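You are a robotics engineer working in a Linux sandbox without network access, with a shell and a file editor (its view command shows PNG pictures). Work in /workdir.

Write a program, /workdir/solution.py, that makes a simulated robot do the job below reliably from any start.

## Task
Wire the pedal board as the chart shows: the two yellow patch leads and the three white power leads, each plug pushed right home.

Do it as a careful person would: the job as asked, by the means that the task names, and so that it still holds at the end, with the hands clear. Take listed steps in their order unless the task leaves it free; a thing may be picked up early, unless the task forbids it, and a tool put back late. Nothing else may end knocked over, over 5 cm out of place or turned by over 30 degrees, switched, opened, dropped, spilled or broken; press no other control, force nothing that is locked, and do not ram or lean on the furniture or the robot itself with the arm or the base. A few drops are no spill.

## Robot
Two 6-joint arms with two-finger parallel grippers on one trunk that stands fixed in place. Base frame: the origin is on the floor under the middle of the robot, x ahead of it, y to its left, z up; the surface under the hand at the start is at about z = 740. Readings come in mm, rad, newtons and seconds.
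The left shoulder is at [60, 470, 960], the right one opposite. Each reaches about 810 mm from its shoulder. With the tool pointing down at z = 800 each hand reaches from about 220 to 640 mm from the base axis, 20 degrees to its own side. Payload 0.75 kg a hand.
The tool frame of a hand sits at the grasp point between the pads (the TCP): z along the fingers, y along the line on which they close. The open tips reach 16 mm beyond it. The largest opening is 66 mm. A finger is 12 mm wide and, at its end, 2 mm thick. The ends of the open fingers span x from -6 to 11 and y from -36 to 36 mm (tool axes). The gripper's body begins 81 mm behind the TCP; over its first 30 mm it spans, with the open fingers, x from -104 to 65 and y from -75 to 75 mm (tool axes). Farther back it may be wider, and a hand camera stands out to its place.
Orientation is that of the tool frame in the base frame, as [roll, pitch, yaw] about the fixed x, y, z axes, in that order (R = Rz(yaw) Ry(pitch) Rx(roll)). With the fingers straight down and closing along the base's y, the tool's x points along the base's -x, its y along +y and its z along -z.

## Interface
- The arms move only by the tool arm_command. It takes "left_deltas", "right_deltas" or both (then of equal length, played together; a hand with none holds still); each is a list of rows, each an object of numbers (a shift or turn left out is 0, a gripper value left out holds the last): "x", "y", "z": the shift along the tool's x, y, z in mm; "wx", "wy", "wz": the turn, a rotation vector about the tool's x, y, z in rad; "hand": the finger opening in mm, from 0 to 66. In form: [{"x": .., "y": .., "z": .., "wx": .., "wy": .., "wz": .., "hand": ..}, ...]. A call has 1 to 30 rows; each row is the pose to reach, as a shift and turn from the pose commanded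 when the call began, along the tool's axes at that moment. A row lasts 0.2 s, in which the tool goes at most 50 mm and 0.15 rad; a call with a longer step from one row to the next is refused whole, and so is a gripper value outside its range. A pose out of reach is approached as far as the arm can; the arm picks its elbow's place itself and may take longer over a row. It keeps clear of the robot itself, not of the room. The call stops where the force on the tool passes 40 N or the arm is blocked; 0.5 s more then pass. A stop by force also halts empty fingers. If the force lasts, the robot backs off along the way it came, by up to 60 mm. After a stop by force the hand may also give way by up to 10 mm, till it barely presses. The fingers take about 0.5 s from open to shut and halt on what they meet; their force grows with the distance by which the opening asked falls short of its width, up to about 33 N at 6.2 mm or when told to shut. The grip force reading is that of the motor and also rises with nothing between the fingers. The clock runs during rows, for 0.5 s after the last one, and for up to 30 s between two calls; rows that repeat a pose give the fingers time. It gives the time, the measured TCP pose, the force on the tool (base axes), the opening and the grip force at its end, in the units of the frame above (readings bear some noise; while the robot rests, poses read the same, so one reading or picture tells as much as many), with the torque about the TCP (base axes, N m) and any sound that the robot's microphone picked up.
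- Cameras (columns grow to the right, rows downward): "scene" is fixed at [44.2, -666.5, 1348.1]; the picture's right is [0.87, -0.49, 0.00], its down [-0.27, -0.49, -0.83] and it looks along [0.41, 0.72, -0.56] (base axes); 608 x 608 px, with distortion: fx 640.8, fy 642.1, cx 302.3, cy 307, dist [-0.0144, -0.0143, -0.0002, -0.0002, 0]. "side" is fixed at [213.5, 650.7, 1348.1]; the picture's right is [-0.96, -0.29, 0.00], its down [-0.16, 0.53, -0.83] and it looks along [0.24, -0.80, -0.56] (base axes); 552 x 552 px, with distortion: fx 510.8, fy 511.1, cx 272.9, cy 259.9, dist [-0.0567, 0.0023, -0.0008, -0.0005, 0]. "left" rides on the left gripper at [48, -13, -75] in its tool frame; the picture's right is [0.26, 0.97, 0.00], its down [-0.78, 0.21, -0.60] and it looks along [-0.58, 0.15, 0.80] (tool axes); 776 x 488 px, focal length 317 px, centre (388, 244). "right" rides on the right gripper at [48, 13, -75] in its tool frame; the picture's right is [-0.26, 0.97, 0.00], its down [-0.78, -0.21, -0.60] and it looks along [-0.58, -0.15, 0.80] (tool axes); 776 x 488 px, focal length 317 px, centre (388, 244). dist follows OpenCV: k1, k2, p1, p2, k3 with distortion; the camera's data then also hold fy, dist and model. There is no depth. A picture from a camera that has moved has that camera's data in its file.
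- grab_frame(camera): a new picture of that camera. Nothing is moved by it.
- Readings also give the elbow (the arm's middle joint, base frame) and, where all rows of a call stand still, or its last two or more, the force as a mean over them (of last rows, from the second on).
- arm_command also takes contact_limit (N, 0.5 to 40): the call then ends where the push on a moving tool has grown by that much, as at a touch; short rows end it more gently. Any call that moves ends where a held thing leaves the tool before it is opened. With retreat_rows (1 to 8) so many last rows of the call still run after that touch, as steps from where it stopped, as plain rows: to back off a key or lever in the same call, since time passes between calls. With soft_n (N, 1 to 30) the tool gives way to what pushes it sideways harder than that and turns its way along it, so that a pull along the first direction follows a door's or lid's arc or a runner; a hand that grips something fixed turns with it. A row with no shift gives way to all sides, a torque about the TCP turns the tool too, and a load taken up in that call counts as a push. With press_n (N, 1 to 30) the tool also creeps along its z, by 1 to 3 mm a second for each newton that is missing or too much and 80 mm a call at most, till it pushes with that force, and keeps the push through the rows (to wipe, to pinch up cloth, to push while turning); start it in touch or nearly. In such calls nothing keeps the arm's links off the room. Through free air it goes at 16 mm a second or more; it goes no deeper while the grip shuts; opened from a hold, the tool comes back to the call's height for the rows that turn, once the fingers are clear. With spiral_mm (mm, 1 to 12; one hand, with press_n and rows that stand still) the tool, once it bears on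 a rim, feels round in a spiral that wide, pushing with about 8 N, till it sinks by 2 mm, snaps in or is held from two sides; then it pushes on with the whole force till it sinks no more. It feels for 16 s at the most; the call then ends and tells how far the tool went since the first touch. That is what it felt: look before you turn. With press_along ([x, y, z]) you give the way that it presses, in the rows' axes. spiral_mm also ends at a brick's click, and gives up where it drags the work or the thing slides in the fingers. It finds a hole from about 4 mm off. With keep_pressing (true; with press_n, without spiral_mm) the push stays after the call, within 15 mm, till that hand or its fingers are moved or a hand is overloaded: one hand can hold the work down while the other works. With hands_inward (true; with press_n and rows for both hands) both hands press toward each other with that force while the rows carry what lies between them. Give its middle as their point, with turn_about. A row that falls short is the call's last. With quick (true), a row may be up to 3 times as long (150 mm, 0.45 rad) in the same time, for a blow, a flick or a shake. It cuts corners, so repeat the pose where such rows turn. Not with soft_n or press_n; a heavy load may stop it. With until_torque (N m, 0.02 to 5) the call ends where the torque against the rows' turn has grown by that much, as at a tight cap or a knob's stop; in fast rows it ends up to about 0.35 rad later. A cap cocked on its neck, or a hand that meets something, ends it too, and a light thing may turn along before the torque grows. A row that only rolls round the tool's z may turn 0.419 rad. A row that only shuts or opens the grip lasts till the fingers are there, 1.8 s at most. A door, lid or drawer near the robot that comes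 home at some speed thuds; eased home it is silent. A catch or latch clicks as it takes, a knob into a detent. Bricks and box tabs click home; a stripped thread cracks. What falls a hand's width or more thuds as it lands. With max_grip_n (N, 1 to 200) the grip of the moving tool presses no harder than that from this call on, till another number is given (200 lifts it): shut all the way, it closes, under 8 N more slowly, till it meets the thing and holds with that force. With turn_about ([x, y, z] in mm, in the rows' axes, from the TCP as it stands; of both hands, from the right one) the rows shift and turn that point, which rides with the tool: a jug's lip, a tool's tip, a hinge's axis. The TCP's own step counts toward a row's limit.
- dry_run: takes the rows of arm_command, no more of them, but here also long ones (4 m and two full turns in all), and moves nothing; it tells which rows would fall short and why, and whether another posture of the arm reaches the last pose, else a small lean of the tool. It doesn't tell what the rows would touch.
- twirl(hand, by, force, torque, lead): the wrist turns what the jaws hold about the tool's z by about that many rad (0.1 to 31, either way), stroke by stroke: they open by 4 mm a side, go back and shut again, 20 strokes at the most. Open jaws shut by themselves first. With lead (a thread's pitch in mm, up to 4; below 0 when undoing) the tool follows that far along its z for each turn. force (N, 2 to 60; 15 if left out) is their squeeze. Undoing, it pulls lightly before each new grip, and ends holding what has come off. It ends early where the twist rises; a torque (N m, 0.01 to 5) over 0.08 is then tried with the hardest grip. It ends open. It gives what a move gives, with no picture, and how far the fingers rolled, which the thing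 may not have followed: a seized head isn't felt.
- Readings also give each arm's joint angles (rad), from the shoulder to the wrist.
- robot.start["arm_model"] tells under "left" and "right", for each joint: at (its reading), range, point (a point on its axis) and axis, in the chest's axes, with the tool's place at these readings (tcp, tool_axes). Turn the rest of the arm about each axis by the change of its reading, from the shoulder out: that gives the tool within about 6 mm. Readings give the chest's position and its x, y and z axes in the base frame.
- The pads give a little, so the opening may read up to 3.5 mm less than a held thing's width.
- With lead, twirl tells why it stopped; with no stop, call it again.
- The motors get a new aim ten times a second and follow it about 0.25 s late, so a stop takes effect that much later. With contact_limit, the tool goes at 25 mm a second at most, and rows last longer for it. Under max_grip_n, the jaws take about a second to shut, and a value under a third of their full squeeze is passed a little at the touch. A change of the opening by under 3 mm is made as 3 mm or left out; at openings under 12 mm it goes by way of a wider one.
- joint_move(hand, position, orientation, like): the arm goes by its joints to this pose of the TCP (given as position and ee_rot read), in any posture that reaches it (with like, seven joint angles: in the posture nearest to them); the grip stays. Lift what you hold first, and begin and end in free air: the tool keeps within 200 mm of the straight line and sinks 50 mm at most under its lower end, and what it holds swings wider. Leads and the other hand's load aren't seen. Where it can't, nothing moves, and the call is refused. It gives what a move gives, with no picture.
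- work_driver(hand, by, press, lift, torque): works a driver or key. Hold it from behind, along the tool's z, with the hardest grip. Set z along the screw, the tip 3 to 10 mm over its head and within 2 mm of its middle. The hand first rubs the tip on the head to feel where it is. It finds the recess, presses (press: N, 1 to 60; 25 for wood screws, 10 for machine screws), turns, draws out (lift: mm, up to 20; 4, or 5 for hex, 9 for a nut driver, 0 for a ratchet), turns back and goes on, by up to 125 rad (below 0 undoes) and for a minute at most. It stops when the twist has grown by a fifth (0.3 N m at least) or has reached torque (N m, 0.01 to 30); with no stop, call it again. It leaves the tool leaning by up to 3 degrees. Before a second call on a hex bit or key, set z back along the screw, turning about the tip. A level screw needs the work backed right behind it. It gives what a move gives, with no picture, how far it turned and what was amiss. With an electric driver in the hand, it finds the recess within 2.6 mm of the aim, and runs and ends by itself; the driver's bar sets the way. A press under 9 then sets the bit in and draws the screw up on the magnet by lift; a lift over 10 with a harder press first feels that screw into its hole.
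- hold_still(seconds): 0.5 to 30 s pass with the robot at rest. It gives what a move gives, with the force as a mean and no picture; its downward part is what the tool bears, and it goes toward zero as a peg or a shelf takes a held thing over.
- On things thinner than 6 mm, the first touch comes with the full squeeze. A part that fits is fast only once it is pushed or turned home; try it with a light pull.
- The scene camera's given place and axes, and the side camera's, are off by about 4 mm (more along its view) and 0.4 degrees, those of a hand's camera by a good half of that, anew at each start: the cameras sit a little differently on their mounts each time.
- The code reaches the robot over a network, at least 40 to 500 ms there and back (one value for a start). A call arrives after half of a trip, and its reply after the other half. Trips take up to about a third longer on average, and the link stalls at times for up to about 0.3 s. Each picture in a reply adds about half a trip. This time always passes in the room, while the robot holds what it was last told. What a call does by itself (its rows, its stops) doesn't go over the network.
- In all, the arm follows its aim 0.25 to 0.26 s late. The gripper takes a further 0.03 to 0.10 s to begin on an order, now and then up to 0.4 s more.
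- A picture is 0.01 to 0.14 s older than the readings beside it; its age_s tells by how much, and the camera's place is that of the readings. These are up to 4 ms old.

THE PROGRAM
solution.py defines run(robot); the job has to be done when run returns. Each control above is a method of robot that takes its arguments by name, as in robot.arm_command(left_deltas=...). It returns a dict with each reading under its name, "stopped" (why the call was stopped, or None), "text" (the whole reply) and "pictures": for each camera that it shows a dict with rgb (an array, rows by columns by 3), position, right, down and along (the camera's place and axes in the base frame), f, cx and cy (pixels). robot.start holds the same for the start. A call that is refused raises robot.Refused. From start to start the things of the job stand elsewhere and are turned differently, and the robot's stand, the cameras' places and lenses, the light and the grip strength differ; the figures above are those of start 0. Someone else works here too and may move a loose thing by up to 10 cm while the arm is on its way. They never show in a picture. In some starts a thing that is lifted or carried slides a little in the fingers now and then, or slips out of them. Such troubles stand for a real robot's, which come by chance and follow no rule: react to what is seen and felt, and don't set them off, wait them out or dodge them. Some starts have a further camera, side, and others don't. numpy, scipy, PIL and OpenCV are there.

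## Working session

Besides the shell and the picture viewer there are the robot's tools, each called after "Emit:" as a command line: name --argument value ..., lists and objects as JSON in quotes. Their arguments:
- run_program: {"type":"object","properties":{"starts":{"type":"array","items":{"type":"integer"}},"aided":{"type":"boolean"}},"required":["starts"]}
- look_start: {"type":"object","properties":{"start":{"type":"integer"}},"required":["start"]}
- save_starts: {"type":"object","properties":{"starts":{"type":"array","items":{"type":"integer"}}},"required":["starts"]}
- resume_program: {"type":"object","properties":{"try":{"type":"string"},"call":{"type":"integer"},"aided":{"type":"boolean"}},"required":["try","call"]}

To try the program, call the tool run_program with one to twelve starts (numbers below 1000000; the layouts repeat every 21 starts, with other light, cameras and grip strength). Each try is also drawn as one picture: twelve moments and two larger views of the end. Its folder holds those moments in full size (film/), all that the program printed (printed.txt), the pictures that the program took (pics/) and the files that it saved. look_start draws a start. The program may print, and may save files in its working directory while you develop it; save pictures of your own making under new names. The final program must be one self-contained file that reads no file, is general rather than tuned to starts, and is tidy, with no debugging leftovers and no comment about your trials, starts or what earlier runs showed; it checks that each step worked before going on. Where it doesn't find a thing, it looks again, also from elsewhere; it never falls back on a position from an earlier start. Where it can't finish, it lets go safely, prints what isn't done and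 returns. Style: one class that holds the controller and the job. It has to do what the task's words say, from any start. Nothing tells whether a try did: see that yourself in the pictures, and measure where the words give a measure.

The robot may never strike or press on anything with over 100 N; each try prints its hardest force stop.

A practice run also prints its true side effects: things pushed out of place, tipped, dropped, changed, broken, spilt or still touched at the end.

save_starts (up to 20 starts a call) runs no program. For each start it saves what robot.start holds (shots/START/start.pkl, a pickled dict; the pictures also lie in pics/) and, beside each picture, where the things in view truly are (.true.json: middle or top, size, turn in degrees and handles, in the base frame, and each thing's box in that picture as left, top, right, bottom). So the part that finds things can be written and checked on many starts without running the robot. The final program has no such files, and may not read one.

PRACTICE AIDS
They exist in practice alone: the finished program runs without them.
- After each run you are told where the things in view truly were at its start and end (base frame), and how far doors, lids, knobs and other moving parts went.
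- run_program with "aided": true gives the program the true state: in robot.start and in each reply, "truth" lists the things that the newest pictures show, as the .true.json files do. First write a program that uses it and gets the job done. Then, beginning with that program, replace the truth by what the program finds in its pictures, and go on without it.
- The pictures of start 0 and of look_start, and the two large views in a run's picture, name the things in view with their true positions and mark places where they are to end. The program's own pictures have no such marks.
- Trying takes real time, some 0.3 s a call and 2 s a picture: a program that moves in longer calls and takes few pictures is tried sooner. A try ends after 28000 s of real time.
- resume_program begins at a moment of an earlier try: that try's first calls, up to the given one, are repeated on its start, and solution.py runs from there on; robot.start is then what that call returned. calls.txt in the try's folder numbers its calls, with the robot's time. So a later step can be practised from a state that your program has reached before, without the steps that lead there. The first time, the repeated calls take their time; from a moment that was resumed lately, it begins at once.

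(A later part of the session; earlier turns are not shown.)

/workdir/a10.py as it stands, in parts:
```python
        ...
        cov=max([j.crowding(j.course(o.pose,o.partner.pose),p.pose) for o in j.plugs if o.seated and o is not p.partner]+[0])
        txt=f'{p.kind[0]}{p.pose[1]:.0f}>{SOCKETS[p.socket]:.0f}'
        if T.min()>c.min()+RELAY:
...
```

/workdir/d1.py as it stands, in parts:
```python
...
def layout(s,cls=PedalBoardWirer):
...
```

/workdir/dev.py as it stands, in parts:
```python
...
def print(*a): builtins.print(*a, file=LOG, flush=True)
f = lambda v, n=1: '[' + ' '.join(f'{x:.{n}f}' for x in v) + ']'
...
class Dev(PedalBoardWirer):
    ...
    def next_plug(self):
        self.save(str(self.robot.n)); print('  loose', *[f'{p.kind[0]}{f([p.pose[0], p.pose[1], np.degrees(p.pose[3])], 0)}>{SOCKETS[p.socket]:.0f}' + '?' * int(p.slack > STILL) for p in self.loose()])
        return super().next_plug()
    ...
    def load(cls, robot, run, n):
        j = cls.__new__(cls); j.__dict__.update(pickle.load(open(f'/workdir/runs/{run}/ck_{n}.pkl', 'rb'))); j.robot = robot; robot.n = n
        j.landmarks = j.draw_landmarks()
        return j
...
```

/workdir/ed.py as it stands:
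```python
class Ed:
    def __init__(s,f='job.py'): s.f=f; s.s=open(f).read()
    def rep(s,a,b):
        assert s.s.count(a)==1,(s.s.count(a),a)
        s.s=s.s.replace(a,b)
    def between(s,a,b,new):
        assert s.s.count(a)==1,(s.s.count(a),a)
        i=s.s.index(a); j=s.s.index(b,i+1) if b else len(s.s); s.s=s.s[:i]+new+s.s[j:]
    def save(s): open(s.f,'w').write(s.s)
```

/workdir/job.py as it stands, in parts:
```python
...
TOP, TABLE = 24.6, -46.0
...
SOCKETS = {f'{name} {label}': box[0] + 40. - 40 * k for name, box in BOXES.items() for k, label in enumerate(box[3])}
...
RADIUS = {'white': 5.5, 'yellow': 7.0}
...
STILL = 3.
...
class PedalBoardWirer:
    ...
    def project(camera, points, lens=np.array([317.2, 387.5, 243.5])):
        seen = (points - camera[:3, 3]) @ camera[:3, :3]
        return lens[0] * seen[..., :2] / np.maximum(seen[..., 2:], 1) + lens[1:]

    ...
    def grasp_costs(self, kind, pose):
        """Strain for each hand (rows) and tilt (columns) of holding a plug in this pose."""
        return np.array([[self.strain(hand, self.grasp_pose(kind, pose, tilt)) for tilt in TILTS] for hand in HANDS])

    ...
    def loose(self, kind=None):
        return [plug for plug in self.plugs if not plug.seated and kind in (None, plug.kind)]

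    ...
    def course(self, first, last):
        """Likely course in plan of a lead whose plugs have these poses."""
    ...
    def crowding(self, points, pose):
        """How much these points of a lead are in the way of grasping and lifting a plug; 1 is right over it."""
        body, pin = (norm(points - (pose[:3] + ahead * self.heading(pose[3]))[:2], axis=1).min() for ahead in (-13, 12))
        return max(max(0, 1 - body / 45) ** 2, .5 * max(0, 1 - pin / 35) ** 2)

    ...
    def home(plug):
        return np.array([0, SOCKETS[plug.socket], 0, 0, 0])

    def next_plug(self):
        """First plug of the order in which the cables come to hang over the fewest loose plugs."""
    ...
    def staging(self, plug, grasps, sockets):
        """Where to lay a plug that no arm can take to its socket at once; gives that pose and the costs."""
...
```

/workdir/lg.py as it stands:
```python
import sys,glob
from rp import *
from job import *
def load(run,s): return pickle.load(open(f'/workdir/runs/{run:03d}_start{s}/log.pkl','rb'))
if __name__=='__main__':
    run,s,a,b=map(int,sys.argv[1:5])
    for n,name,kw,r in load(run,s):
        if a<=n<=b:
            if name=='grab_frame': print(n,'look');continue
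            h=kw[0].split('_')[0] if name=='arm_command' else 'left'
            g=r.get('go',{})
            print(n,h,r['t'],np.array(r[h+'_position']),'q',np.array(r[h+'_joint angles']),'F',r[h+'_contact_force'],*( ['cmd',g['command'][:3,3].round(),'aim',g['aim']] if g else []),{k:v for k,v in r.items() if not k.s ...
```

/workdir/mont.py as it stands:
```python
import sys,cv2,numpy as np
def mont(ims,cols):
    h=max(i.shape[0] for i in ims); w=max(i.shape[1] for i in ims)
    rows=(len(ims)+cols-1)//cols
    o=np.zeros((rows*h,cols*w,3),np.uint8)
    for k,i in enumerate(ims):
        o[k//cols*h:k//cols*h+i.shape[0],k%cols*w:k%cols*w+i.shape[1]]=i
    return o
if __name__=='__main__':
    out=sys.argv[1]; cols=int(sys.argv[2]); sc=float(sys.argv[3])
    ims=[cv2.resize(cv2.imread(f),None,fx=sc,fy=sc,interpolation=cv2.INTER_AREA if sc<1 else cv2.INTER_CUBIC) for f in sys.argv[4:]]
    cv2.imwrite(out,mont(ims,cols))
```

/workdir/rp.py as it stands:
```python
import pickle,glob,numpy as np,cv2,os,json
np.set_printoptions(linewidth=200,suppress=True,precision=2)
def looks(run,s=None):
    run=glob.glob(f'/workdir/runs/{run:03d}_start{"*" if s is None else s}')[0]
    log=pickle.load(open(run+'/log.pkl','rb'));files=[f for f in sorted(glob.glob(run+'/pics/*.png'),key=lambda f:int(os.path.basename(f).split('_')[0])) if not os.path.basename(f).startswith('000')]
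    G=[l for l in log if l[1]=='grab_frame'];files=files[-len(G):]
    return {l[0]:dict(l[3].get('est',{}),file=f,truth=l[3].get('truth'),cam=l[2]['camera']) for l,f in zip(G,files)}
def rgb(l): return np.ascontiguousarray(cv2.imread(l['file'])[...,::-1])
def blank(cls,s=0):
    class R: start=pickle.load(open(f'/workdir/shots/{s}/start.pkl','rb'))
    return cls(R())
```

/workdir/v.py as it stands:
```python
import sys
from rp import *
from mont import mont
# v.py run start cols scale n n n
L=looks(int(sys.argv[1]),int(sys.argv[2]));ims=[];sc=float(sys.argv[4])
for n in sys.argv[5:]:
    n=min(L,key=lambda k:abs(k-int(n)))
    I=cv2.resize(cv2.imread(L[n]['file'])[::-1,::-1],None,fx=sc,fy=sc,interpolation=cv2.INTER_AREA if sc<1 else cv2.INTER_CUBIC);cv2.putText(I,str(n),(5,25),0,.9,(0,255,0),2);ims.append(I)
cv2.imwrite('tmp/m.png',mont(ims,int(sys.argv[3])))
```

```bash
cd /workdir && awk '/^WIRE 23[0-9]/{p=1} p{print; n++} n>42{exit}' runs/021_start3/log.txt | cut -c1-170; python - <<'E'
import cv2,glob
from mont import mont
F=[f for f in sorted(glob.glob('runs/021_start3/fit2[3-6]*.jpg'))]
cv2.imwrite('tmp/m.png',mont([cv2.imread(f) for f in F],3))
E
```

```text
WIRE 239 POWER 12 V 65.0 real 1177
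 PICK 239 right tilt 30 at [-124 -189 19]
    look 241 right m=2 tcp [-138.3 -193.4 28.3] corr [-0.2 0.2 0.2] [0 -0 1] board [-29.0 -73.6 1.8] -24.8
     fit white [-123.7 -188.8 -40.2] [19.5 -0.1] 0.95
    look 243 right m=3 tcp [-138.0 -193.6 -8.0] corr [-0.4 -0.4 -0.0] [2 2 -4] board [-28.9 -73.5 1.6] -24.4
     fit white [-124.0 -188.5 -40.3] [19.3 -0.1] 0.98
   picked -0.5 246 [-136.7 -194.8 -28.5]  F [0.9 0.4 3.7] w 9.5 26.2
    look 250 right m=4 tcp [-41.8 60.2 34.6] corr [-0.3 -0.2 -0.5] [-2 0 1] board [-28.8 -73.4 1.7] -24.4
     fit white [13.6 0.1 -12.4] [-0.2 0.0] 0.84
    look 252 right m=0 tcp [-30.5 61.2 9.4] corr [0.0 0.0 0.0] [0 0 0] board [-28.8 -73.4 1.7] -24.4
     fit white [13.4 0.2 -12.2] [-0.1 0.3] 0.95
      at   255 [-0.6 0.0 -0.9] [0.1 0.0] F [-4.8 -8.1 1.7] w 9.5 25.7
      F  4 256 [-0.0 -0.2 -1.0] [0.3 -0.3] F [-6.2 -4.4 0.9] w 9.5 25.6
      F  7 257 [1.5 -0.3 -0.9] [0.1 -0.2] F [-7.1 -2.2 0.5] w 9.5 26.2
      F 10 258 [4.0 -0.2 -1.0] [0.0 -0.2] F [-14.1 -5.9 1.3] w 9.5 25.7
      F 10 259 [4.5 -0.1 -1.1] [-0.2 -0.3] F [-19.0 -10.2 4.2] w 9.5 26.4
      F 13 260 [4.7 -0.1 -1.3] [0.1 -0.4] F [-20.8 -10.7 4.4] w 9.5 26.7
      F 16 261 [4.8 -0.1 -1.5] [0.0 -0.8] F [-22.7 -8.9 3.5] w 9.5 26.2
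      F 19 262 [5.0 -0.2 -1.6] [-0.2 -0.8] F [-25.7 -12.8 3.4] w 9.5 25.4
      F 22 263 [5.2 -0.2 -1.6] [-0.2 -0.8] F [-27.1 -16.2 2.4] w 9.5 26.0
      F  0 264 [5.8 0.5 -2.0] [-0.3 -0.3] F [-2.1 -2.8 6.6] w 9.6 25.9
 PUSH True snap False n 9 max 22 roll 10 q [0.98 1.04 0.85 -0.46 0.86 1.25] 264 [5.8 0.5 -2.0] [-0.3 -0.3] F [-2.1 -2.8 6.6] w 9.6 25.9
    look 265 right m=2 tcp [-16.3 62.6 10.3] corr [0.2 -0.5 0.2] [-1 -1 8] board [-29.4 -73.1 1.7] -31.5
     fit white [12.3 0.2 -10.7] [0.0 10.3] 0.91
      at   265 [4.8 -0.4 1.2] [-1.5 9.6] F [-2.1 -2.8 6.6] w 9.6 25.9
      F 13 SNAP 266 [9.2 -0.8 0.4] [0.3 -0.1] F [-18.1 -8.8 1.8] w 9.6 26.0
      F 13 SNAP 267 [9.4 -0.6 0.3] [0.3 -0.4] F [-22.3 -9.6 3.8] w 9.6 25.7
      F  0 SNAP 268 [9.3 -0.3 0.5] [0.1 -0.4] F [-8.0 -11.6 2.3] w 9.6 26.8
 PUSH True snap True n 3 max 13 roll 10 q [0.93 1.14 0.57 -0.21 1.08 1.02] 268 [9.3 -0.3 0.5] [0.1 -0.4] F [-8.0 -11.6 2.3] w 9.6 26.8
    look 272 right m=9 tcp [-159.4 -235.6 145.1] corr [-1.8 0.9 0.6] [1 -1 -4] board [-28.7 -73.3 1.7] -26.7
     seen w[-114 -236 304]0.98/161 | gaps y-155:-0.1 w-65:0.3
  loose w[-114 -236 304]>-195
WIRE 272 DELAY 12 V -195.0 real 1374
 PICK 272 right tilt 40 at [-114 -236 304]
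    look 274 right m=3 tcp [-124.9 -219.3 27.9] corr [-0.3 -0.3 0.4] [2 -0 -4] board [-28.7 -73.2 1.6] -26.2
     fit white [-114.5 -235.5 -39.9] [303.2 -0.8] 0.95
    look 276 right m=0 tcp [-125.2 -219.7 -9.2] corr [0.0 0.0 0.0] [0 0 0] board [-28.7 -73.2 1.6] -26.2
     fit white [-114.7 -234.6 -39.8] [303.2 -0.5] 1.0
   picked 0.6 279 [-123.7 -218.5 -27.8]  F [-2.2 -4.0 5.2] w 9.7 26.1
    look 282 right m=4 tcp [-40.8 -194.8 42.0] corr [-0.5 0.8 -0.4] [-1 1 4] board [-28.7 -73.3 1.5] -26.3
     fit white [18.8 0.1 -12.0] [-0.3 0.5] 0.89
    look 284 right m=0 tcp [-37.4 -197.1 11.8] corr [0.0 0.0 0.0] [0 0 0] board [-28.7 -73.3 1.5] -26.3
     fit white [19.2 0.1 -12.0] [-0.1 1.1] 0.93
```

View /workdir/tmp/m.png

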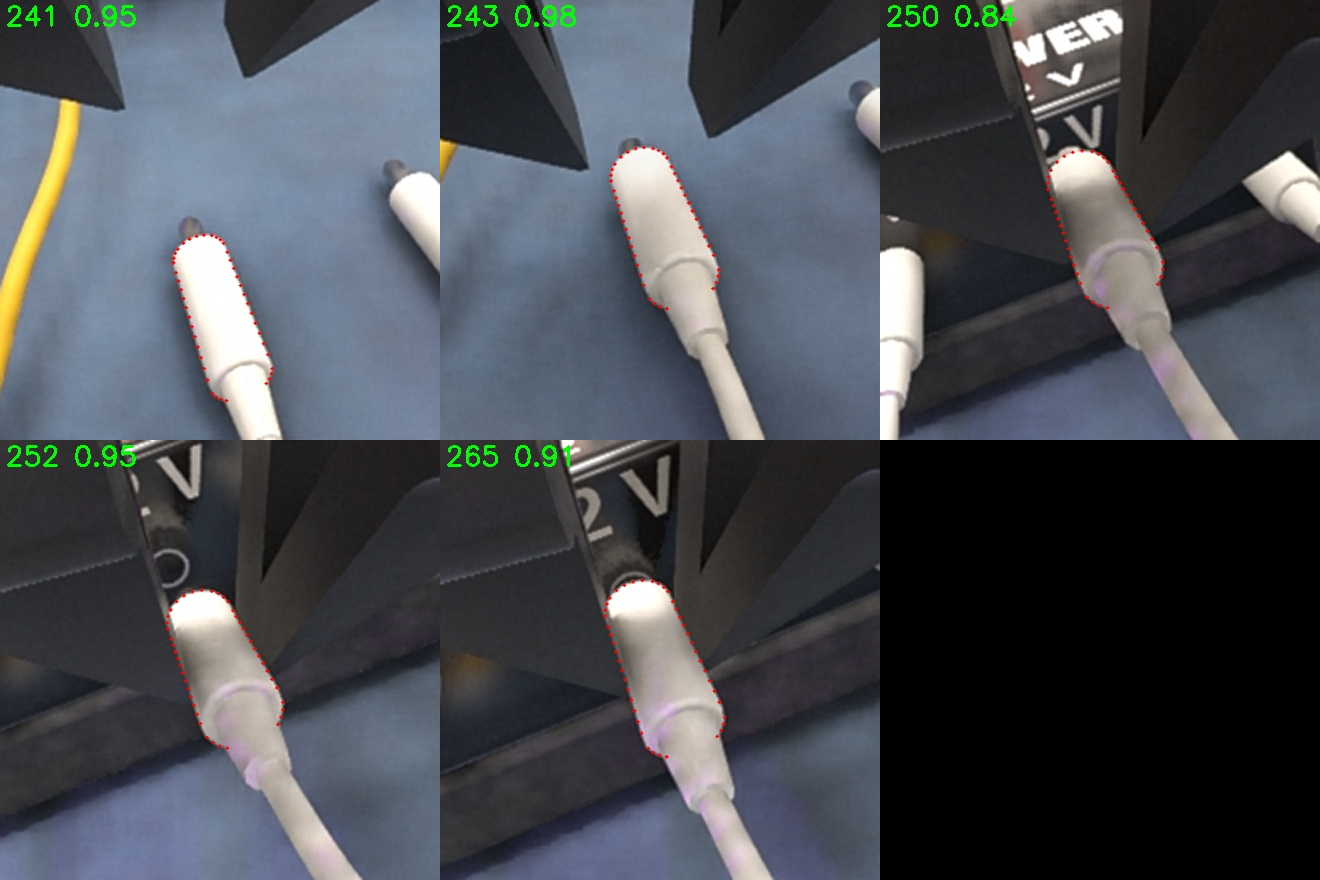

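```bash
cd /workdir && cp job.py old/job_v4.py && python - <<'E'
from ed import Ed
e=Ed()
e.between("    def next_plug(self):","    def staging(",'''    @staticmethod
    def trailed(plug, pose, other):
        """Likely pose of a loose plug once its partner has been carried home from the other pose."""
        side = np.sign(SOCKETS[plug.partner.socket] - SOCKETS[plug.socket])
        ahead, aside = -other[0], side * (SOCKETS[plug.partner.socket] - other[1])
        pushed, pulled = max(0, ahead - 45) * np.exp(-max(0, aside) / 40), max(0, aside - 120)
        shift = .54 * pushed - .05 * pulled, side * (.08 * pulled - .72 * pushed - 3), 0
        return np.r_[pose[:3] + shift, side * np.radians(11 - .38 * ahead - .17 * aside) + .27 * np.sin(pose[3]), 0]

    def hindrance(self, plug, own, other, course, seated):
        """Trouble to expect from another lead, with these ends seated, in wiring a plug along its own course."""
        pose, way = own.pose, norm(own.pose[:2] - self.home(plug)[:2])
        bodies = [points for points, fixed in zip((course[:5], course[-5:]), seated) if fixed]
        blocked = sum(np.clip(3 - norm(points - pose[:2], axis=1).min() / 15, 0, 1.5) for points in bodies)
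        crossed = max(0, 1 - cdist(own.course[:25], course).min() / 20) * way / (2000 if all(seated) else 1000)
        on_top = plug.kind == 'yellow' and not any(seated)
        return blocked + (self.crowding(course, pose) + crossed) * (.4 if on_top else 1) + .03 * (sum(seated) == 1)

    def forecast(self, poses):
        """For each plug, the least trouble to expect in all if the wiring goes on with it from these poses."""
        count = len(self.plugs)
        homes, table = [self.home(plug) for plug in self.plugs], np.zeros((count, 2, count // 2, 4))
        later = [poses[i] if plug.seated or plug.partner.seated else self.trailed(plug, poses[i], poses[i ^ 1])
                 for i, plug in enumerate(self.plugs)]
        courses = [[self.course(*ends) for ends in ((poses[i], poses[i + 1]), (homes[i], later[i + 1]),
                                                    (later[i], homes[i + 1]), homes[i:i + 2])] for i in range(0, count, 2)]
        for (i, plug), second in product(enumerate(self.plugs), (0, 1)):
            pose, other = (later[i], homes[i ^ 1]) if second else (poses[i], poses[i ^ 1])
            own = SimpleNamespace(pose=pose, course=self.course(pose, other))
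            for lead, state in product(range(count // 2), range(4)):
                if lead != i // 2:
                    table[i, second, lead, state] = self.hindrance(plug, own, None, courses[lead][state], (state & 1, state >> 1))
            apart = np.sign(homes[i ^ 1][1] - homes[i][1]) * (other[1] - pose[1])
            table[i, second, i // 2] = .05 * second + max(0, 1 - apart / (90 if second else 40)) ** 2
        sets, bits = np.arange(2 ** count)[:, None], np.arange(count)
        done = sets >> bits & 1
        costs = sum(table[bits, done[:, bits ^ 1], lead, sets >> 2 * lead & 3] for lead in range(count // 2))
        least = np.zeros(len(sets))
        for _ in bits:
            totals = np.where(done, np.inf, costs + least[sets | 1 << bits])
            least = np.r_[totals[:-1].min(1), 0]
        now = sum(plug.seated << i for i, plug in enumerate(self.plugs))
        self.costs, self.totals = costs, totals
        return totals[now], costs[now]

    def next_move(self):
        """The plug to take next and, if it had better be shifted out of the others' way first, where to."""
        poses = [plug.pose for plug in self.plugs]
        totals, costs = self.forecast(poses)
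        first = np.argmin(totals + [plug.turns // 2 + 5 * (plug.slack > STILL) for plug in self.plugs])
        best = totals.min(), self.plugs[first], None
        fresh = [i for i, plug in enumerate(self.plugs) if not plug.seated and plug.turns < 2 and plug.slack <= STILL]
        for i, both, x, y in product(fresh, (False, True), (0, -45), (-70, -40, 0, 40, 70)):
            group = [i, i ^ 1][:1 + both]
            price = sum(SHIFT + costs[k] for k in group)
            if price > best[0] or both and (i ^ 1 not in fresh or (poses[i][1] - poses[i ^ 1][1]) * (y or 1) < 0):
                continue
            trial = [np.r_[pose[0] + x, pose[1] + y, TABLE + RADIUS[plug.kind], .8 * np.sin(pose[3]) + y / 300, 0]
                     if k in group else pose for k, (plug, pose) in enumerate(zip(self.plugs, poses))]
            if abs(trial[i][1]) < 285 and trial[i][0] > -170 and self.grasp_costs(self.plugs[i].kind, trial[i]).min() < 1:
                total = price + self.forecast(trial)[0].min()
                best = min(best, (total, self.plugs[i], trial[i]), key=lambda move: move[0])
        return best[1:]

''')
e.rep("from functools import lru_cache\nfrom itertools import permutations","from itertools import permutations, product")
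e.rep("from scipy.spatial.transform","from scipy.spatial.distance import cdist\nfrom scipy.spatial.transform")
e.rep("RELAY = 4.\n","RELAY, SHIFT = 4., .2\n")
e.save()
E
cat > a12.py <<'E'
from d1 import *
import time,sys
for s in (map(int,sys.argv[1:]) if sys.argv[1:] else range(21)):
    j=layout(s);t=time.time();out=[]
    tot=j.forecast([p.pose for p in j.plugs])[0].min()
    while j.loose():
        c=j.forecast([p.pose for p in j.plugs])[1]
        p,spot=j.next_move();i=j.plugs.index(p) if 0 else [q is p for q in j.plugs].index(True);p.turns+=1
        txt=f'{p.kind[0]}{p.pose[1]:.0f}'
        if spot is not None: txt+=f'~SHIFT[{spot[0]:.0f},{spot[1]:.0f}]';p.pose=spot
        else:
            txt+=f'>{SOCKETS[p.socket]:.0f}'
            if not p.partner.seated: p.partner.pose=j.trailed(p.partner,p.partner.pose,p.pose)
            p.seated=True;p.pose=j.home(p)
        out.append(txt+(f'!{c[i]:.1f}' if c[i]>.15 else ''))
    print(s,f'{time.time()-t:.0f}s {tot:.2f}',*out,flush=True)
E
python a12.py
```

```text
0 25s 0.50 y-125>-155 y-68>-105 w5>-65 w58>25 y96>-25 w189>105 w242>195 y148>155 w-208>65 w-247>-195
1 27s 0.68 w209~SHIFT[-133,249] y-120>-155 y-56>-105 w-34>-65 w24>25 y60>-25 y108>155 w249>195 w97>105 w-214>65 w-250>-195!0.2
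2 16s 0.40 y-101>-105 y-231>-155 w-34>-65 w33>25 y137>155 y65>-25 w200>105 w252>195 w-246>65 w-282>-195
3 20s 0.41 y-137>-155 y-54>-105 w-30>-65 w39>25 y114>-25 y161>155 w-188>65 w-226>-195!0.2 w210>105 w258>195
4 20s 0.48 y-136>-155 y-67>-105 w-18>-65 w45>25 y68>-25 y124>155 w174>105 w233>195 w-197>65!0.2 w-233>-195
5 24s 0.56 y-95>-105 y-182>-155 w-3>25 w-63>-65 y54>-25 y108>155 w171>105!0.2 w224>195 w-202>65 w-240>-195!0.2
6 31s 1.20 w134~SHIFT[-28,204] y-112>-155 y-57>-105 w-30>-65 w28>25 y83>-25 w204>195 y138>155!0.3 w87>105 w-187>65 w-215>-195!0.2
7 24s 0.67 y-104>-105 y-183>-155 w138>105 w198>195 y92>155 w-48>-65 y22>-25!0.3 w31>25 w-216>65 w-244>-195
8 16s 0.45 y-129>-155 y-53>-105 w-12>-65 w49>25 y84>-25 y140>155 w230>105 w282>195 w-184>65 w-218>-195
9 27s 1.73 y14~SHIFT[-119,-26] w164>105 w215>195 w-40>25 w-91>-65 y-161>-105 y-219>-155 y62>155 y-31>-25!0.2 w-280>65 w-313>-195
10 27s 1.11 w213~SHIFT[-70,253] w165~SHIFT[-64,205] y-154>-155 y-89>-105 w-34>-65 w29>25 y85>-25 y132>155 w205>105 w257>195 w-204>65 w-245>-195
11 27s 1.48 y-102~SHIFT[-143,-172] y-58>-105 w50>25!0.2 w-57>-65 w-159>65!0.3 y-262>-155 w-203>-195!0.2 y103>-25 y141>155 w189>105 w242>195
12 16s 0.40 y-167>-155 y-64>-105 w-49>-65 w23>25 y80>-25 y132>155 w242>105 w287>195 w-221>65 w-259>-195
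13 30s 0.84 w-177~SHIFT[-147,-177] y-128>-155 y-62>-105 w-20>-65 w38>25 w-177>65!0.2 w-214>-195!0.2 y97>-25 y148>155 w243>105 w292>195
14 21s 0.52 y-114>-105 y-194>-155 w1>25 w-57>-65 y40>-25 y100>155 w204>195 w93>105 w-242>65 w-272>-195
15 16s 0.39 y-117>-155 y-64>-105 w-27>-65 w24>25 y98>-25 y148>155 w179>105 w235>195 w-190>65 w-231>-195!0.2
16 26s 1.24 y68~SHIFT[-157,138] w-24>25 w-76>-65 y-113>-105 y-187>-155 y138>155 y-35>-25!0.2 w193>105 w246>195 w-220>65 w-255>-195!0.2
17 23s 0.91 w-39>25 w-91>-65 y73>-25 y128>155 y-129>-105!0.2 w-168>65!0.2 y-203>-155 w-207>-195 w221>105 w274>195
18 29s 1.68 w-214~SHIFT[-109,-284] w-170~SHIFT[-133,-240] y-59>-155 y-0>-105!0.2 w-43>-65 w27>25 y75>-25 y124>155 w108>105!0.3 w245>195 w-240>65 w-272>-195!0.2
19 35s 1.15 w210~SHIFT[-126,210] w-47~SHIFT[-83,-47] y-106>-105 y-167>-155 w-47>-65 y37>-25 y96>155 w22>25 w210>195 w100>105 w-204>65 w-243>-195
20 37s 2.08 w-215~SHIFT[-53,-285] w-167~SHIFT[-49,-237] y-75>-105 y-182>-155 y124>155 w-26>-65 y63>-25 w39>25 w187>105 w241>195 w-237>65 w-273>-195
```

```bash
cd /workdir && cat > o1.py <<'E'
import sys
from rp import *
from job import *
from mont import mont
run=int(sys.argv[1]);ims=[]
for a in sys.argv[2:]:
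    s,n=map(int,a.split(':'))
    L=looks(run,s);cks=sorted(int(f.split('_')[-1][:-4]) for f in glob.glob(f'runs/{run:03d}_start{s}/ck_*.pkl'))
    cks=[c for c in cks if c in L];n=min(cks,key=lambda c:abs(c-n))
    j=PedalBoardWirer.__new__(PedalBoardWirer);j.__dict__.update(pickle.load(open(f'runs/{run:03d}_start{s}/ck_{n}.pkl','rb')))
    l=L[n];I=cv2.imread(l['file'])
    for p in j.plugs[::2]:
        c=j.course(p.pose,p.partner.pose);d=np.r_[0,np.cumsum(norm(np.diff(c,axis=0),axis=1))]
        z=np.full(len(c),TABLE+3.)
        for q,dd in((p,d),(p.partner,d[-1]-d)):
            if q.seated:z=np.maximum(z,(TABLE+3)*(.5-.5*np.cos(np.pi*np.clip((dd-30)/110,0,1))))
        for u in j.project(l['camera'],np.c_[c,z]):cv2.circle(I,np.int32(u),2,(0,0,255) if p.kind=='white' else (255,0,255),-1)
    I=np.ascontiguousarray(I[::-1,::-1]);cv2.putText(I,f'{s}:{n}',(5,25),0,.9,(0,255,0),2);ims.append(I)
cv2.imwrite('tmp/m.png',mont(ims,2))
E
python o1.py 21 9:100 9:230 1:120 3:270 5:120 18:200
```

```text
(no output)
```

View /workdir/tmp/m.png

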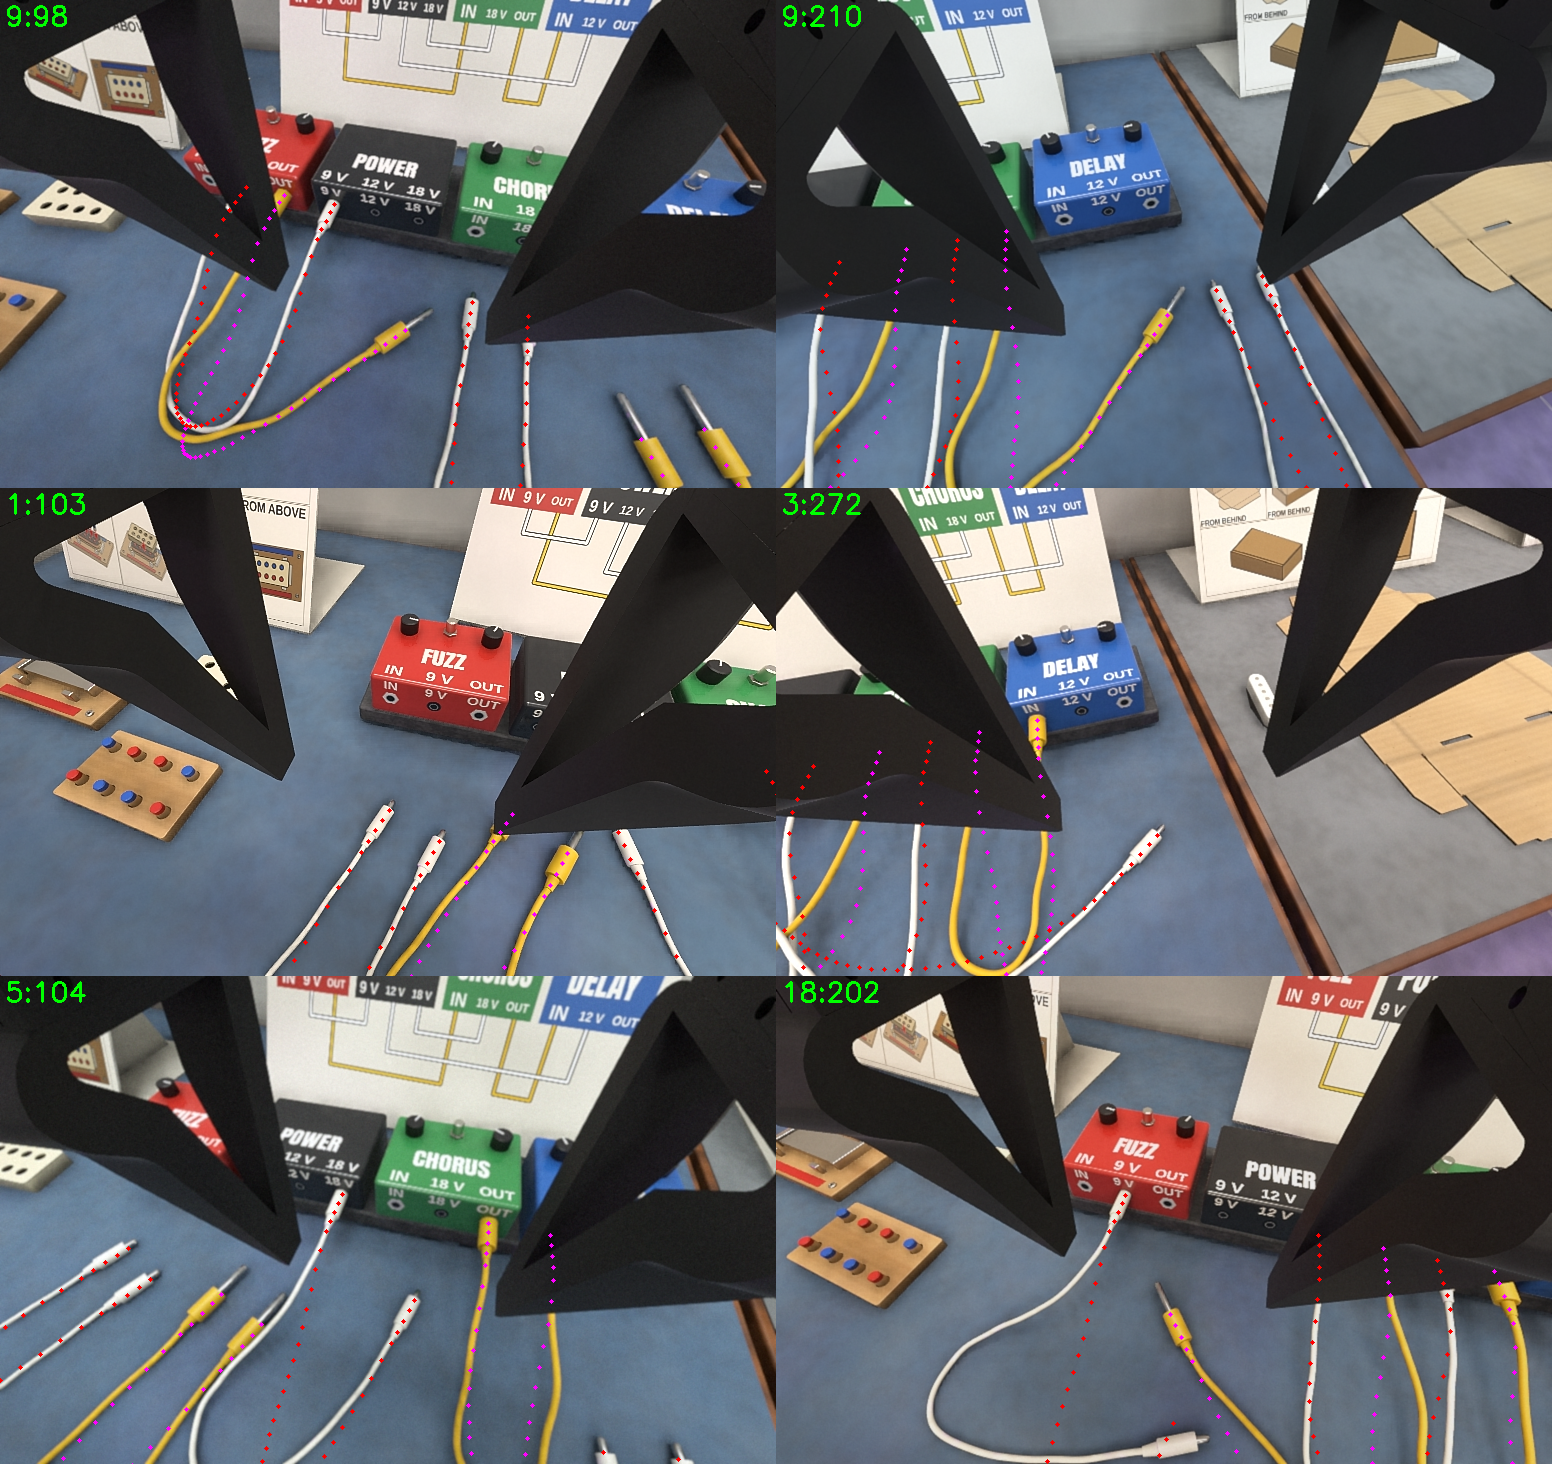

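```bash
cd /workdir && grep -vE '^      F|^    look|^     fit|^      at' runs/021_start14/log.txt | cut -c1-190 | awk '/^WIRE 2[0-9][0-9]/{p=1} p{print; n++} n>26{exit}'; grep -vE '^      F|^    look|^     fit|^      at' runs/021_start18/log.txt | cut -c1-190 | awk '/^WIRE 1[6-9][0-9]/{p=1} p{print; n++} n>18{exit}';grep -vE '^      F|^    look|^     fit|^      at' runs/021_start16/log.txt | cut -c1-190 | awk '/^WIRE [89][0-9] /{p=1} p{print; n++} n>18{exit}'
```

```text
WIRE 212 FUZZ 9 V 195.0 real 1124
 PICK 212 left tilt 40 at [-120 228 45]
   picked 0.4 219 [-132.5 212.9 -28.0]  F [-2.1 1.9 3.9] w 9.6 32.3
  find_board 222 left False [24.4 108.2 2.1] -23.4
 PUSH True snap True n 7 max 16 roll 20 q [0.45 0.57 1.91 -1.33 0.53 1.53] 234 [9.6 0.2 -0.2] [0.1 -0.3] F [-7.6 2.3 5.6] w 9.6 33.1
  loose w[-82 -244 27]>65 w[-59 -286 28]>-195
WIRE 236 POWER 12 V 65.0 real 1273
 PICK 236 right tilt 20 at [-82 -244 27]
   picked -0.1 243 [-94.7 -248.9 -28.2]  F [-0.8 -1.3 1.5] w 9.6 33.0
 LAY 244 [-160.0 -80.0 -40.5 1.0 0.0]
     seen w[-160 -78 58]0.98/157 w[-22 46 12]0.82/68 w[-27 163 55]0.68/77 | gaps y-105:-0.5 y-155:-0.3 y155:-0.2 y-25:-0.2 w25:-0.2 w-65:-0.0
  loose w[-160 -78 58]>65 w[-22 46 12]>-195
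WIRE 252 DELAY 12 V -195.0 real 1371
 PICK 252 left tilt 40 at [-22 46 12]
   picked 54.0 254 [-39.0 43.9 25.5]  F [0.7 0.0 2.6] w 18.8 0.1
! SETBACK 254 ['advance', 'wire', 'wire', 'pick', 'pick']
Setback: the plug is not where it was
     seen w[-160 -78 58]0.98/150 w[-15 46 11]0.84/77 w[-23 45 186]0.84/62 | gaps y-105:-0.1 y-155:-0.3 y155:-0.2 y-25:-0.5 w25:-0.1 w-65:0.3
  loose w[-160 -78 58]>65 w[-15 46 11]>-195
WIRE 258 DELAY 12 V -195.0 real 1397
 PICK 258 left tilt 40 at [-15 46 11]
   picked 55.3 260 [-33.4 43.7 26.9]  F [-0.5 -0.9 1.6] w 19.3 0.0
! SETBACK 260 ['advance', 'wire', 'wire', 'pick', 'pick']
Setback: the plug is not where it was
     seen w[-160 -78 58]0.95/154 w[-20 46 12]0.86/66 w[-26 45 184]0.84/60 | gaps y-105:0.5 y-155:0.0 y155:-0.2 y-25:-0.8 w25:-0.1 w-65:-0.0
  loose w[-160 -78 58]>65 w[-20 46 12]>-195
WIRE 264 DELAY 12 V -195.0 real 1423
WIRE 171 CHORUS IN -25.0 real 933
 PICK 171 left tilt 20 at [-99 76 329]
   picked -0.4 178 [-110.8 83.6 -28.6]  F [0.9 -0.3 4.3] w 12.4 28.0
 PUSH True snap True n 12 max 19 roll 0 q [0.69 0.93 1.00 -0.24 1.03 0.96] 198 [31.6 0.0 -0.0] [0.0 -0.3] F [-5.1 5.4 1.3] w 12.4 28.1
     seen y[-82 131 39]0.98/156 | gaps y-105:-0.9 y-155:-0.4 w25:-0.1 w195:-0.1
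  loose y[-82 131 39]>155 w[-89 -176 330]>65 w[-112 -218 332]>-195 w[-157 109 346]>105
WIRE 202 POWER 9 V 105.0 real 1101
 PICK 202 left tilt 40 at [-157 109 346]
   picked 58.0 204 [-172.9 111.1 29.6]  F [-0.0 -1.0 1.4] w 19.1 0.0
! SETBACK 204 ['advance', 'wire', 'wire', 'pick', 'pick']
Setback: the plug is not where it was
     seen w[-163 92 294]1.00/139 | gaps y-105:-0.9 y-155:-0.4 w25:-0.0 w195:-0.2
  loose y[-82 131 39]>155 w[-89 -176 330]>65 w[-112 -218 332]>-195 w[-163 92 294]>105
WIRE 208 POWER 9 V 105.0 real 1126
 PICK 208 left tilt 20 at [-163 92 294]
   picked -0.7 215 [-168.3 106.1 -28.8]  F [0.4 -1.1 4.6] w 9.7 27.9
 PUSH True snap True n 6 max 10 roll 0 q [0.51 0.63 1.57 -0.26 0.73 0.85] 229 [9.6 -0.1 0.1] [0.3 -0.4] F [-7.8 4.9 3.9] w 9.7 28.6
  loose y[-82 131 39]>155 w[-89 -176 330]>65 w[-112 -218 332]>-195
WIRE 231 FUZZ OUT 155.0 real 1267
WIRE 80 CHORUS IN -25.0 real 367
 PICK 80 left tilt 20 at [-117 19 304]
   picked 0.3 88 [-121.8 30.3 -27.9]  F [-1.2 1.3 4.0] w 12.8 24.6
 PUSH True snap True n 14 max 22 roll 0 q [0.66 0.79 1.27 -0.19 0.87 0.80] 110 [31.2 -0.1 0.2] [0.2 -0.0] F [-9.0 5.5 4.2] w 12.8 25.0
  loose y[-86 -107 353]>-105 y[-91 -155 349]>-155 w[-38 -72 348]>-65 w[-90 -215 339]>65 w[-109 -259 336]>-195 w[-55 245 352]>195 w[-62 198 351]>105
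WIRE 112 CHORUS 18 V -65.0 real 599
 PICK 112 left tilt 40 at [-38 -72 348]
   picked 54.3 114 [-55.2 -65.9 25.9]  F [-0.6 1.6 1.0] w 18.9 0.0
! SETBACK 114 ['advance', 'wire', 'wire', 'pick', 'pick']
Setback: the plug is not where it was
     seen w[-9 -99 340]0.95/157 w[-63 198 351]0.95/123 w[-55 246 -8]0.95/108 w[-10 44 183]0.61/124 | gaps y-25:-0.3 w25:1.7
     seen w[-90 -215 339]0.98/175 w[-109 -259 335]0.98/167 | gaps y-25:-0.3 w25:1.7
  loose y[-86 -107 353]>-105 y[-91 -155 349]>-155 w[-9 -99 340]>-65 w[-90 -215 339]>65 w[-109 -259 335]>-195 w[-55 246 -8]>195 w[-63 198 351]>105
WIRE 121 CHORUS 18 V -65.0 real 661
 PICK 121 left tilt 30 at [-9 -99 340]
   picked 0.5 129 [-22.4 -95.1 -27.5]  F [-2.6 1.3 3.3] w 9.8 25.0
 PUSH True snap True n 7 max 16 roll 0 q [0.77 0.79 1.32 -0.49 0.74 1.12] 144 [9.5 -0.2 0.1] [0.4 -0.1] F [-9.1 5.5 4.3] w 9.8 25.0
  loose y[-86 -107 353]>-105 y[-91 -155 349]>-155 w[-90 -215 339]>65 w[-109 -259 335]>-195 w[-55 246 -8]>195 w[-63 198 351]>105
WIRE 146 CHORUS OUT -105.0 real 779
```

```bash
cd /workdir && awk '/^WIRE 287/{p=1} p{print; n++} n>16{exit}' runs/021_start17/log.txt | cut -c1-170; python lg.py 21 17 295 306 | cut -c1-220; awk '/^WIRE 222/{p=1} p{print; n++} n>75{exit}' runs/021_start6/log.txt | grep -v '   F ' | cut -c1-170;  python v.py 21 17 2 1 289 293 299
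```

```text
WIRE 287 CHORUS OUT -105.0 real 1550
 PICK 287 right tilt 40 at [-64 17 26]
    look 289 right m=4 tcp [-80.0 9.3 29.1] corr [0.2 -0.1 0.2] [-2 -2 1] board [-0.0 -51.2 3.4] -55.0
     fit yellow [-63.2 17.7 -39.7] [26.8 -7.0] 0.77
    look 291 right m=0 tcp [-78.6 8.2 -7.3] corr [0.0 0.0 0.0] [0 0 0] board [-0.0 -51.2 3.4] -55.0
     fit yellow [-64.7 17.4 -39.2] [29.7 -2.4] 0.75
   picked 3.1 296 [-77.0 9.0 -25.3]  F [2.4 1.6 7.3] w 12.9 24.1
    look 299 right m=7 tcp [-76.4 -87.9 38.9] corr [0.1 -0.0 -0.2] [0 0 -1] board [-0.0 -51.2 3.4] -55.0
     fit yellow [17.6 -0.1 -6.1] [-0.5 35.4] 0.59
! SETBACK 299 ['advance', 'wire', 'wire', 'see_hold']
Setback: the plug sits badly in the fingers
 LAY 300 [-70.0 -110.0 -39.0 0.2 0.0]
! TEXT 303 right hand out of reach, approached as far as the arm can: row 1 (row 1: the arm can't take that pose from this posture; short by 0.0 mm and 0.07 rad)
! SETBACK 304 ['lay', 'lay', 'release', 'go', 'go']
Setback: the arm did not get there
    look 307 right m=15 tcp [-122.3 -117.4 131.0] corr [-0.1 0.1 -0.1] [0 0 0] board [0.0 -51.2 3.5] -54.9
     seen | gaps y-155:-0.3 y-25:-0.0 w25:0.2 w-65:0.2
295 right 447.8 [445.1   8.2 763.1] q [ 0.99  0.87  0.    1.41 -0.99  0.38  1.35] F [0.8, -0.8, 9.1] cmd [437.  11. 757.] aim [ 1.01  0.88  1.41 -0.99  0.38  1.36] {}
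296 right 449.2 [444.6   9.3 762.9] q [ 1.    0.87  0.    1.41 -1.    0.38  1.36] F [2.5, 1.5, 7.3] {}
297 right 450.6 [427.4  -8.6 778.7] q [ 1.01  0.77  0.    1.56 -1.2   0.37  1.61] F [9.5, 6.6, 0.5] cmd [413.   3. 787.] aim [ 1.04  0.75  1.57 -1.17  0.36  1.58] {}
298 right 453.4 [443.2 -87.2 827.8] q [ 0.98  0.62  0.    1.64 -0.99  0.67  1.74] F [3.2, 10.4, -0.6] cmd [ 456. -106.  826.] aim [ 0.94  0.62  1.65 -0.99  0.69  1.71] {}
299 look
300 right 455.1 [443.  -87.7 827. ] q [ 0.98  0.62  0.    1.64 -0.99  0.67  1.74] F [2.8, 10.4, -0.1] cmd [ 456. -106.  826.] aim [ 0.94  0.62  1.65 -0.99  0.69  1.71] {}
301 right 457.1 [419.9 -95.3 777.1] q [ 0.97  0.64  0.    1.83 -1.4   0.45  1.99] F [-2.1, 4.0, 6.5] cmd [ 431. -113.  771.] aim [ 0.93  0.65  1.83 -1.38  0.45  1.97] {}
302 right 458.9 [416.7 -98.8 762.9] q [ 0.97  0.67  0.    1.84 -1.43  0.45  2.02] F [-3.7, 3.7, 9.2] cmd [ 429. -119.  757.] aim [ 0.93  0.68  1.84 -1.42  0.45  2.02] {}
303 right 461.2 [416.6 -97.2 763.7] q [ 0.97  0.67  0.    1.83 -1.43  0.45  2.02] F [-0.5, -1.3, 0.3] {}
304 right 463.0 [ 428.6 -122.3  840.5] q [ 0.92  0.45  0.    1.91 -1.22  0.45  1.74] F [0.0, 1.3, -2.4] {}
305 left 463.9 [322.3 402.1 983.9] q [ 0.24 -0.24  0.    2.09  0.02  1.31  0.23] F [0.0, -0.6, -0.3] {}
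306 right 467.3 [ 400.8 -119.8  917.9] q [ 0.81  0.52  0.    1.31 -0.03  1.33  0.89] F [-3.3, -4.0, -0.6] cmd [ 403. -117.  925.] aim [ 0.81  0.51  1.28 -0.03  1.34  0.88] {}
WIRE 222 FUZZ 9 V 195.0 real 1099
 PICK 222 left tilt 30 at [-37 133 339]
    look 224 left m=5 tcp [-50.5 141.4 21.4] corr [0.2 -0.4 0.3] [-1 -1 -1] board [-0.5 -89.4 3.5] -14.8
     fit white [-37.1 133.6 -39.7] [338.8 0.0] 0.75
    look 226 left m=0 tcp [-52.8 137.1 -8.0] corr [0.0 0.0 0.0] [0 0 0] board [-0.5 -89.4 3.5] -14.8
     fit white [-37.2 133.3 -39.9] [338.8 0.1] 0.8
   picked 4.9 231 [-49.0 134.6 -23.1]  F [-0.5 -1.5 15.3] w 9.8 31.1
    look 234 left m=3 tcp [-42.3 197.3 30.8] corr [0.2 0.1 -0.2] [-1 0 1] board [-0.5 -89.5 3.6] -14.8
     fit white [14.2 -0.3 -14.1] [-0.0 6.5] 0.8
    look 236 left m=3 tcp [-31.1 196.7 7.6] corr [0.3 -0.1 0.1] [-1 -1 0] board [-0.5 -89.5 3.7] -14.6
     fit white [14.6 -0.2 -14.3] [-0.1 6.8] 0.8
      at   239 [0.4 -0.5 -5.7] [0.0 -0.5] F [-6.5 3.7 4.4] w 9.8 30.7
 PUSH True snap False n 10 max 22 roll 0 q [0.71 0.78 1.38 -0.37 0.68 1.03] 249 [12.9 -0.5 -23.4] [0.7 -0.4] F [-7.7 5.0 7.1] w 9.8 30.4
    look 250 left m=2 tcp [-10.0 194.1 -6.6] corr [-1.2 -0.4 0.7] [-1 -1 3] board [0.3 -89.4 3.8] -17.7
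     fit white [16.9 -0.2 -13.5] [0.2 13.8] 0.2
! SETBACK 250 ['wire', 'insert', 'make_fast', 'make_fast', 'see_hold']
Setback: the plug sits badly in the fingers
 LAY 251 [-70.0 205.0 -40.5 0.6 0.0]
    look 257 left m=9 tcp [-119.9 203.3 136.6] corr [0.6 0.6 -0.6] [1 0 -4] board [0.3 -89.5 3.8] -14.6
     seen w[-50 88 350]0.98/188 w[-58 230 54]0.95/160 w[-35 425 364]0.68/145 | gaps y-155:-0.4 y155:0.5 w-65:0.3
  loose w[-69 -222 331]>65 w[-82 -236 355]>-195 w[-58 230 54]>195 w[-50 88 350]>105
WIRE 257 POWER 9 V 105.0 real 1355
 PICK 257 left tilt 40 at [-50 88 350]
    look 259 left m=3 tcp [-71.4 92.3 17.1] corr [0.5 0.5 -0.6] [-1 2 2] board [-0.0 -89.5 3.9] -13.8
     fit white [-49.9 88.4 -40.1] [350.0 0.3] 0.95
    look 261 left m=3 tcp [-69.2 95.8 -17.4] corr [-0.3 -0.2 0.0] [-0 -0 -1] board [0.1 -89.5 4.0] -13.6
     fit white [-50.4 88.4 -40.3] [350.2 0.1] 0.91
   picked 0.0 265 [-68.9 89.3 -28.4]  F [-4.3 3.6 5.1] w 9.8 30.8
    look 268 left m=8 tcp [-39.0 109.4 37.2] corr [0.3 -0.1 0.2] [-0 -1 -1] board [0.1 -89.5 4.1] -13.2
     fit white [20.0 -0.2 -10.9] [0.0 1.1] 0.86
    look 270 left m=1 tcp [-38.0 109.0 5.7] corr [0.0 0.0 0.0] [0 0 0] board [0.1 -89.5 4.1] -13.2
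     fit white [20.3 -0.2 -10.8] [0.0 1.3] 0.93
      at   273 [-0.4 -0.3 -0.5] [0.2 -0.1] F [-7.5 7.0 4.7] w 9.8 31.5
 PUSH True snap True n 7 max 16 roll 0 q [0.90 0.87 1.24 -0.76 0.71 1.47] 280 [9.2 -0.2 -0.2] [0.3 -0.3] F [-4.3 1.3 3.0] w 9.8 30.8
    look 284 left m=9 tcp [-104.6 219.0 140.3] corr [-0.4 -0.2 -0.2] [0 1 -1] board [0.1 -89.5 4.2] -13.0
     seen w[-31 219 46]0.98/186 w[-26 424 365]0.64/108 | gaps y-155:-0.4 y155:0.5 w-65:0.3
  loose w[-69 -222 331]>65 w[-82 -236 355]>-195 w[-31 219 46]>195
WIRE 284 POWER 12 V 65.0 real 1504
 PICK 284 right tilt 40 at [-69 -222 331]
    look 286 right m=2 tcp [-85.2 -216.8 26.5] corr [0.4 -0.2 0.7] [1 -1 -2] board [0.1 -89.4 4.1] -13.1
     fit white [-69.5 -221.8 -40.3] [329.7 -1.6] 0.86
    look 288 right m=0 tcp [-86.1 -214.9 -8.3] corr [0.0 0.0 0.0] [0 0 0] board [0.1 -89.4 4.1] -13.1
     fit white [-70.2 -221.1 -40.3] [329.5 -2.3] 0.98
   picked -0.4 291 [-85.4 -210.6 -28.8]  F [-2.0 -2.2 3.6] w 9.8 31.0
    look 295 right m=7 tcp [-44.5 63.2 40.9] corr [-0.3 0.6 -0.7] [-8 -2 9] board [-0.6 -90.0 3.8] -14.0
     fit white [19.0 0.2 -11.7] [-0.0 0.1] 0.89
    look 297 right m=0 tcp [-36.9 61.1 9.9] corr [0.0 0.0 0.0] [0 0 0] board [-0.6 -90.0 3.8] -14.0
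     fit white [19.0 0.2 -11.7] [-0.1 -0.1] 0.93
      at   300 [-0.4 0.9 0.0] [-0.6 -0.1] F [-6.4 -7.9 5.1] w 9.8 30.7
 PUSH True snap True n 6 max 13 roll 10 q [0.96 1.01 0.98 -0.76 0.76 1.41] 306 [9.2 -0.4 -0.0] [0.1 -0.1] F [-2.3 -2.1 1.6] w 9.8 31.0
    look 310 right m=9 tcp [-135.8 -233.1 144.6] corr [-0.2 0.2 0.3] [2 0 -2] board [-0.6 -90.1 3.8] -13.7
     seen w[-71 -246 289]0.93/145 | gaps y-155:-0.4 y155:0.5 w-65:0.3
  loose w[-71 -246 289]>-195 w[-31 219 46]>195
```

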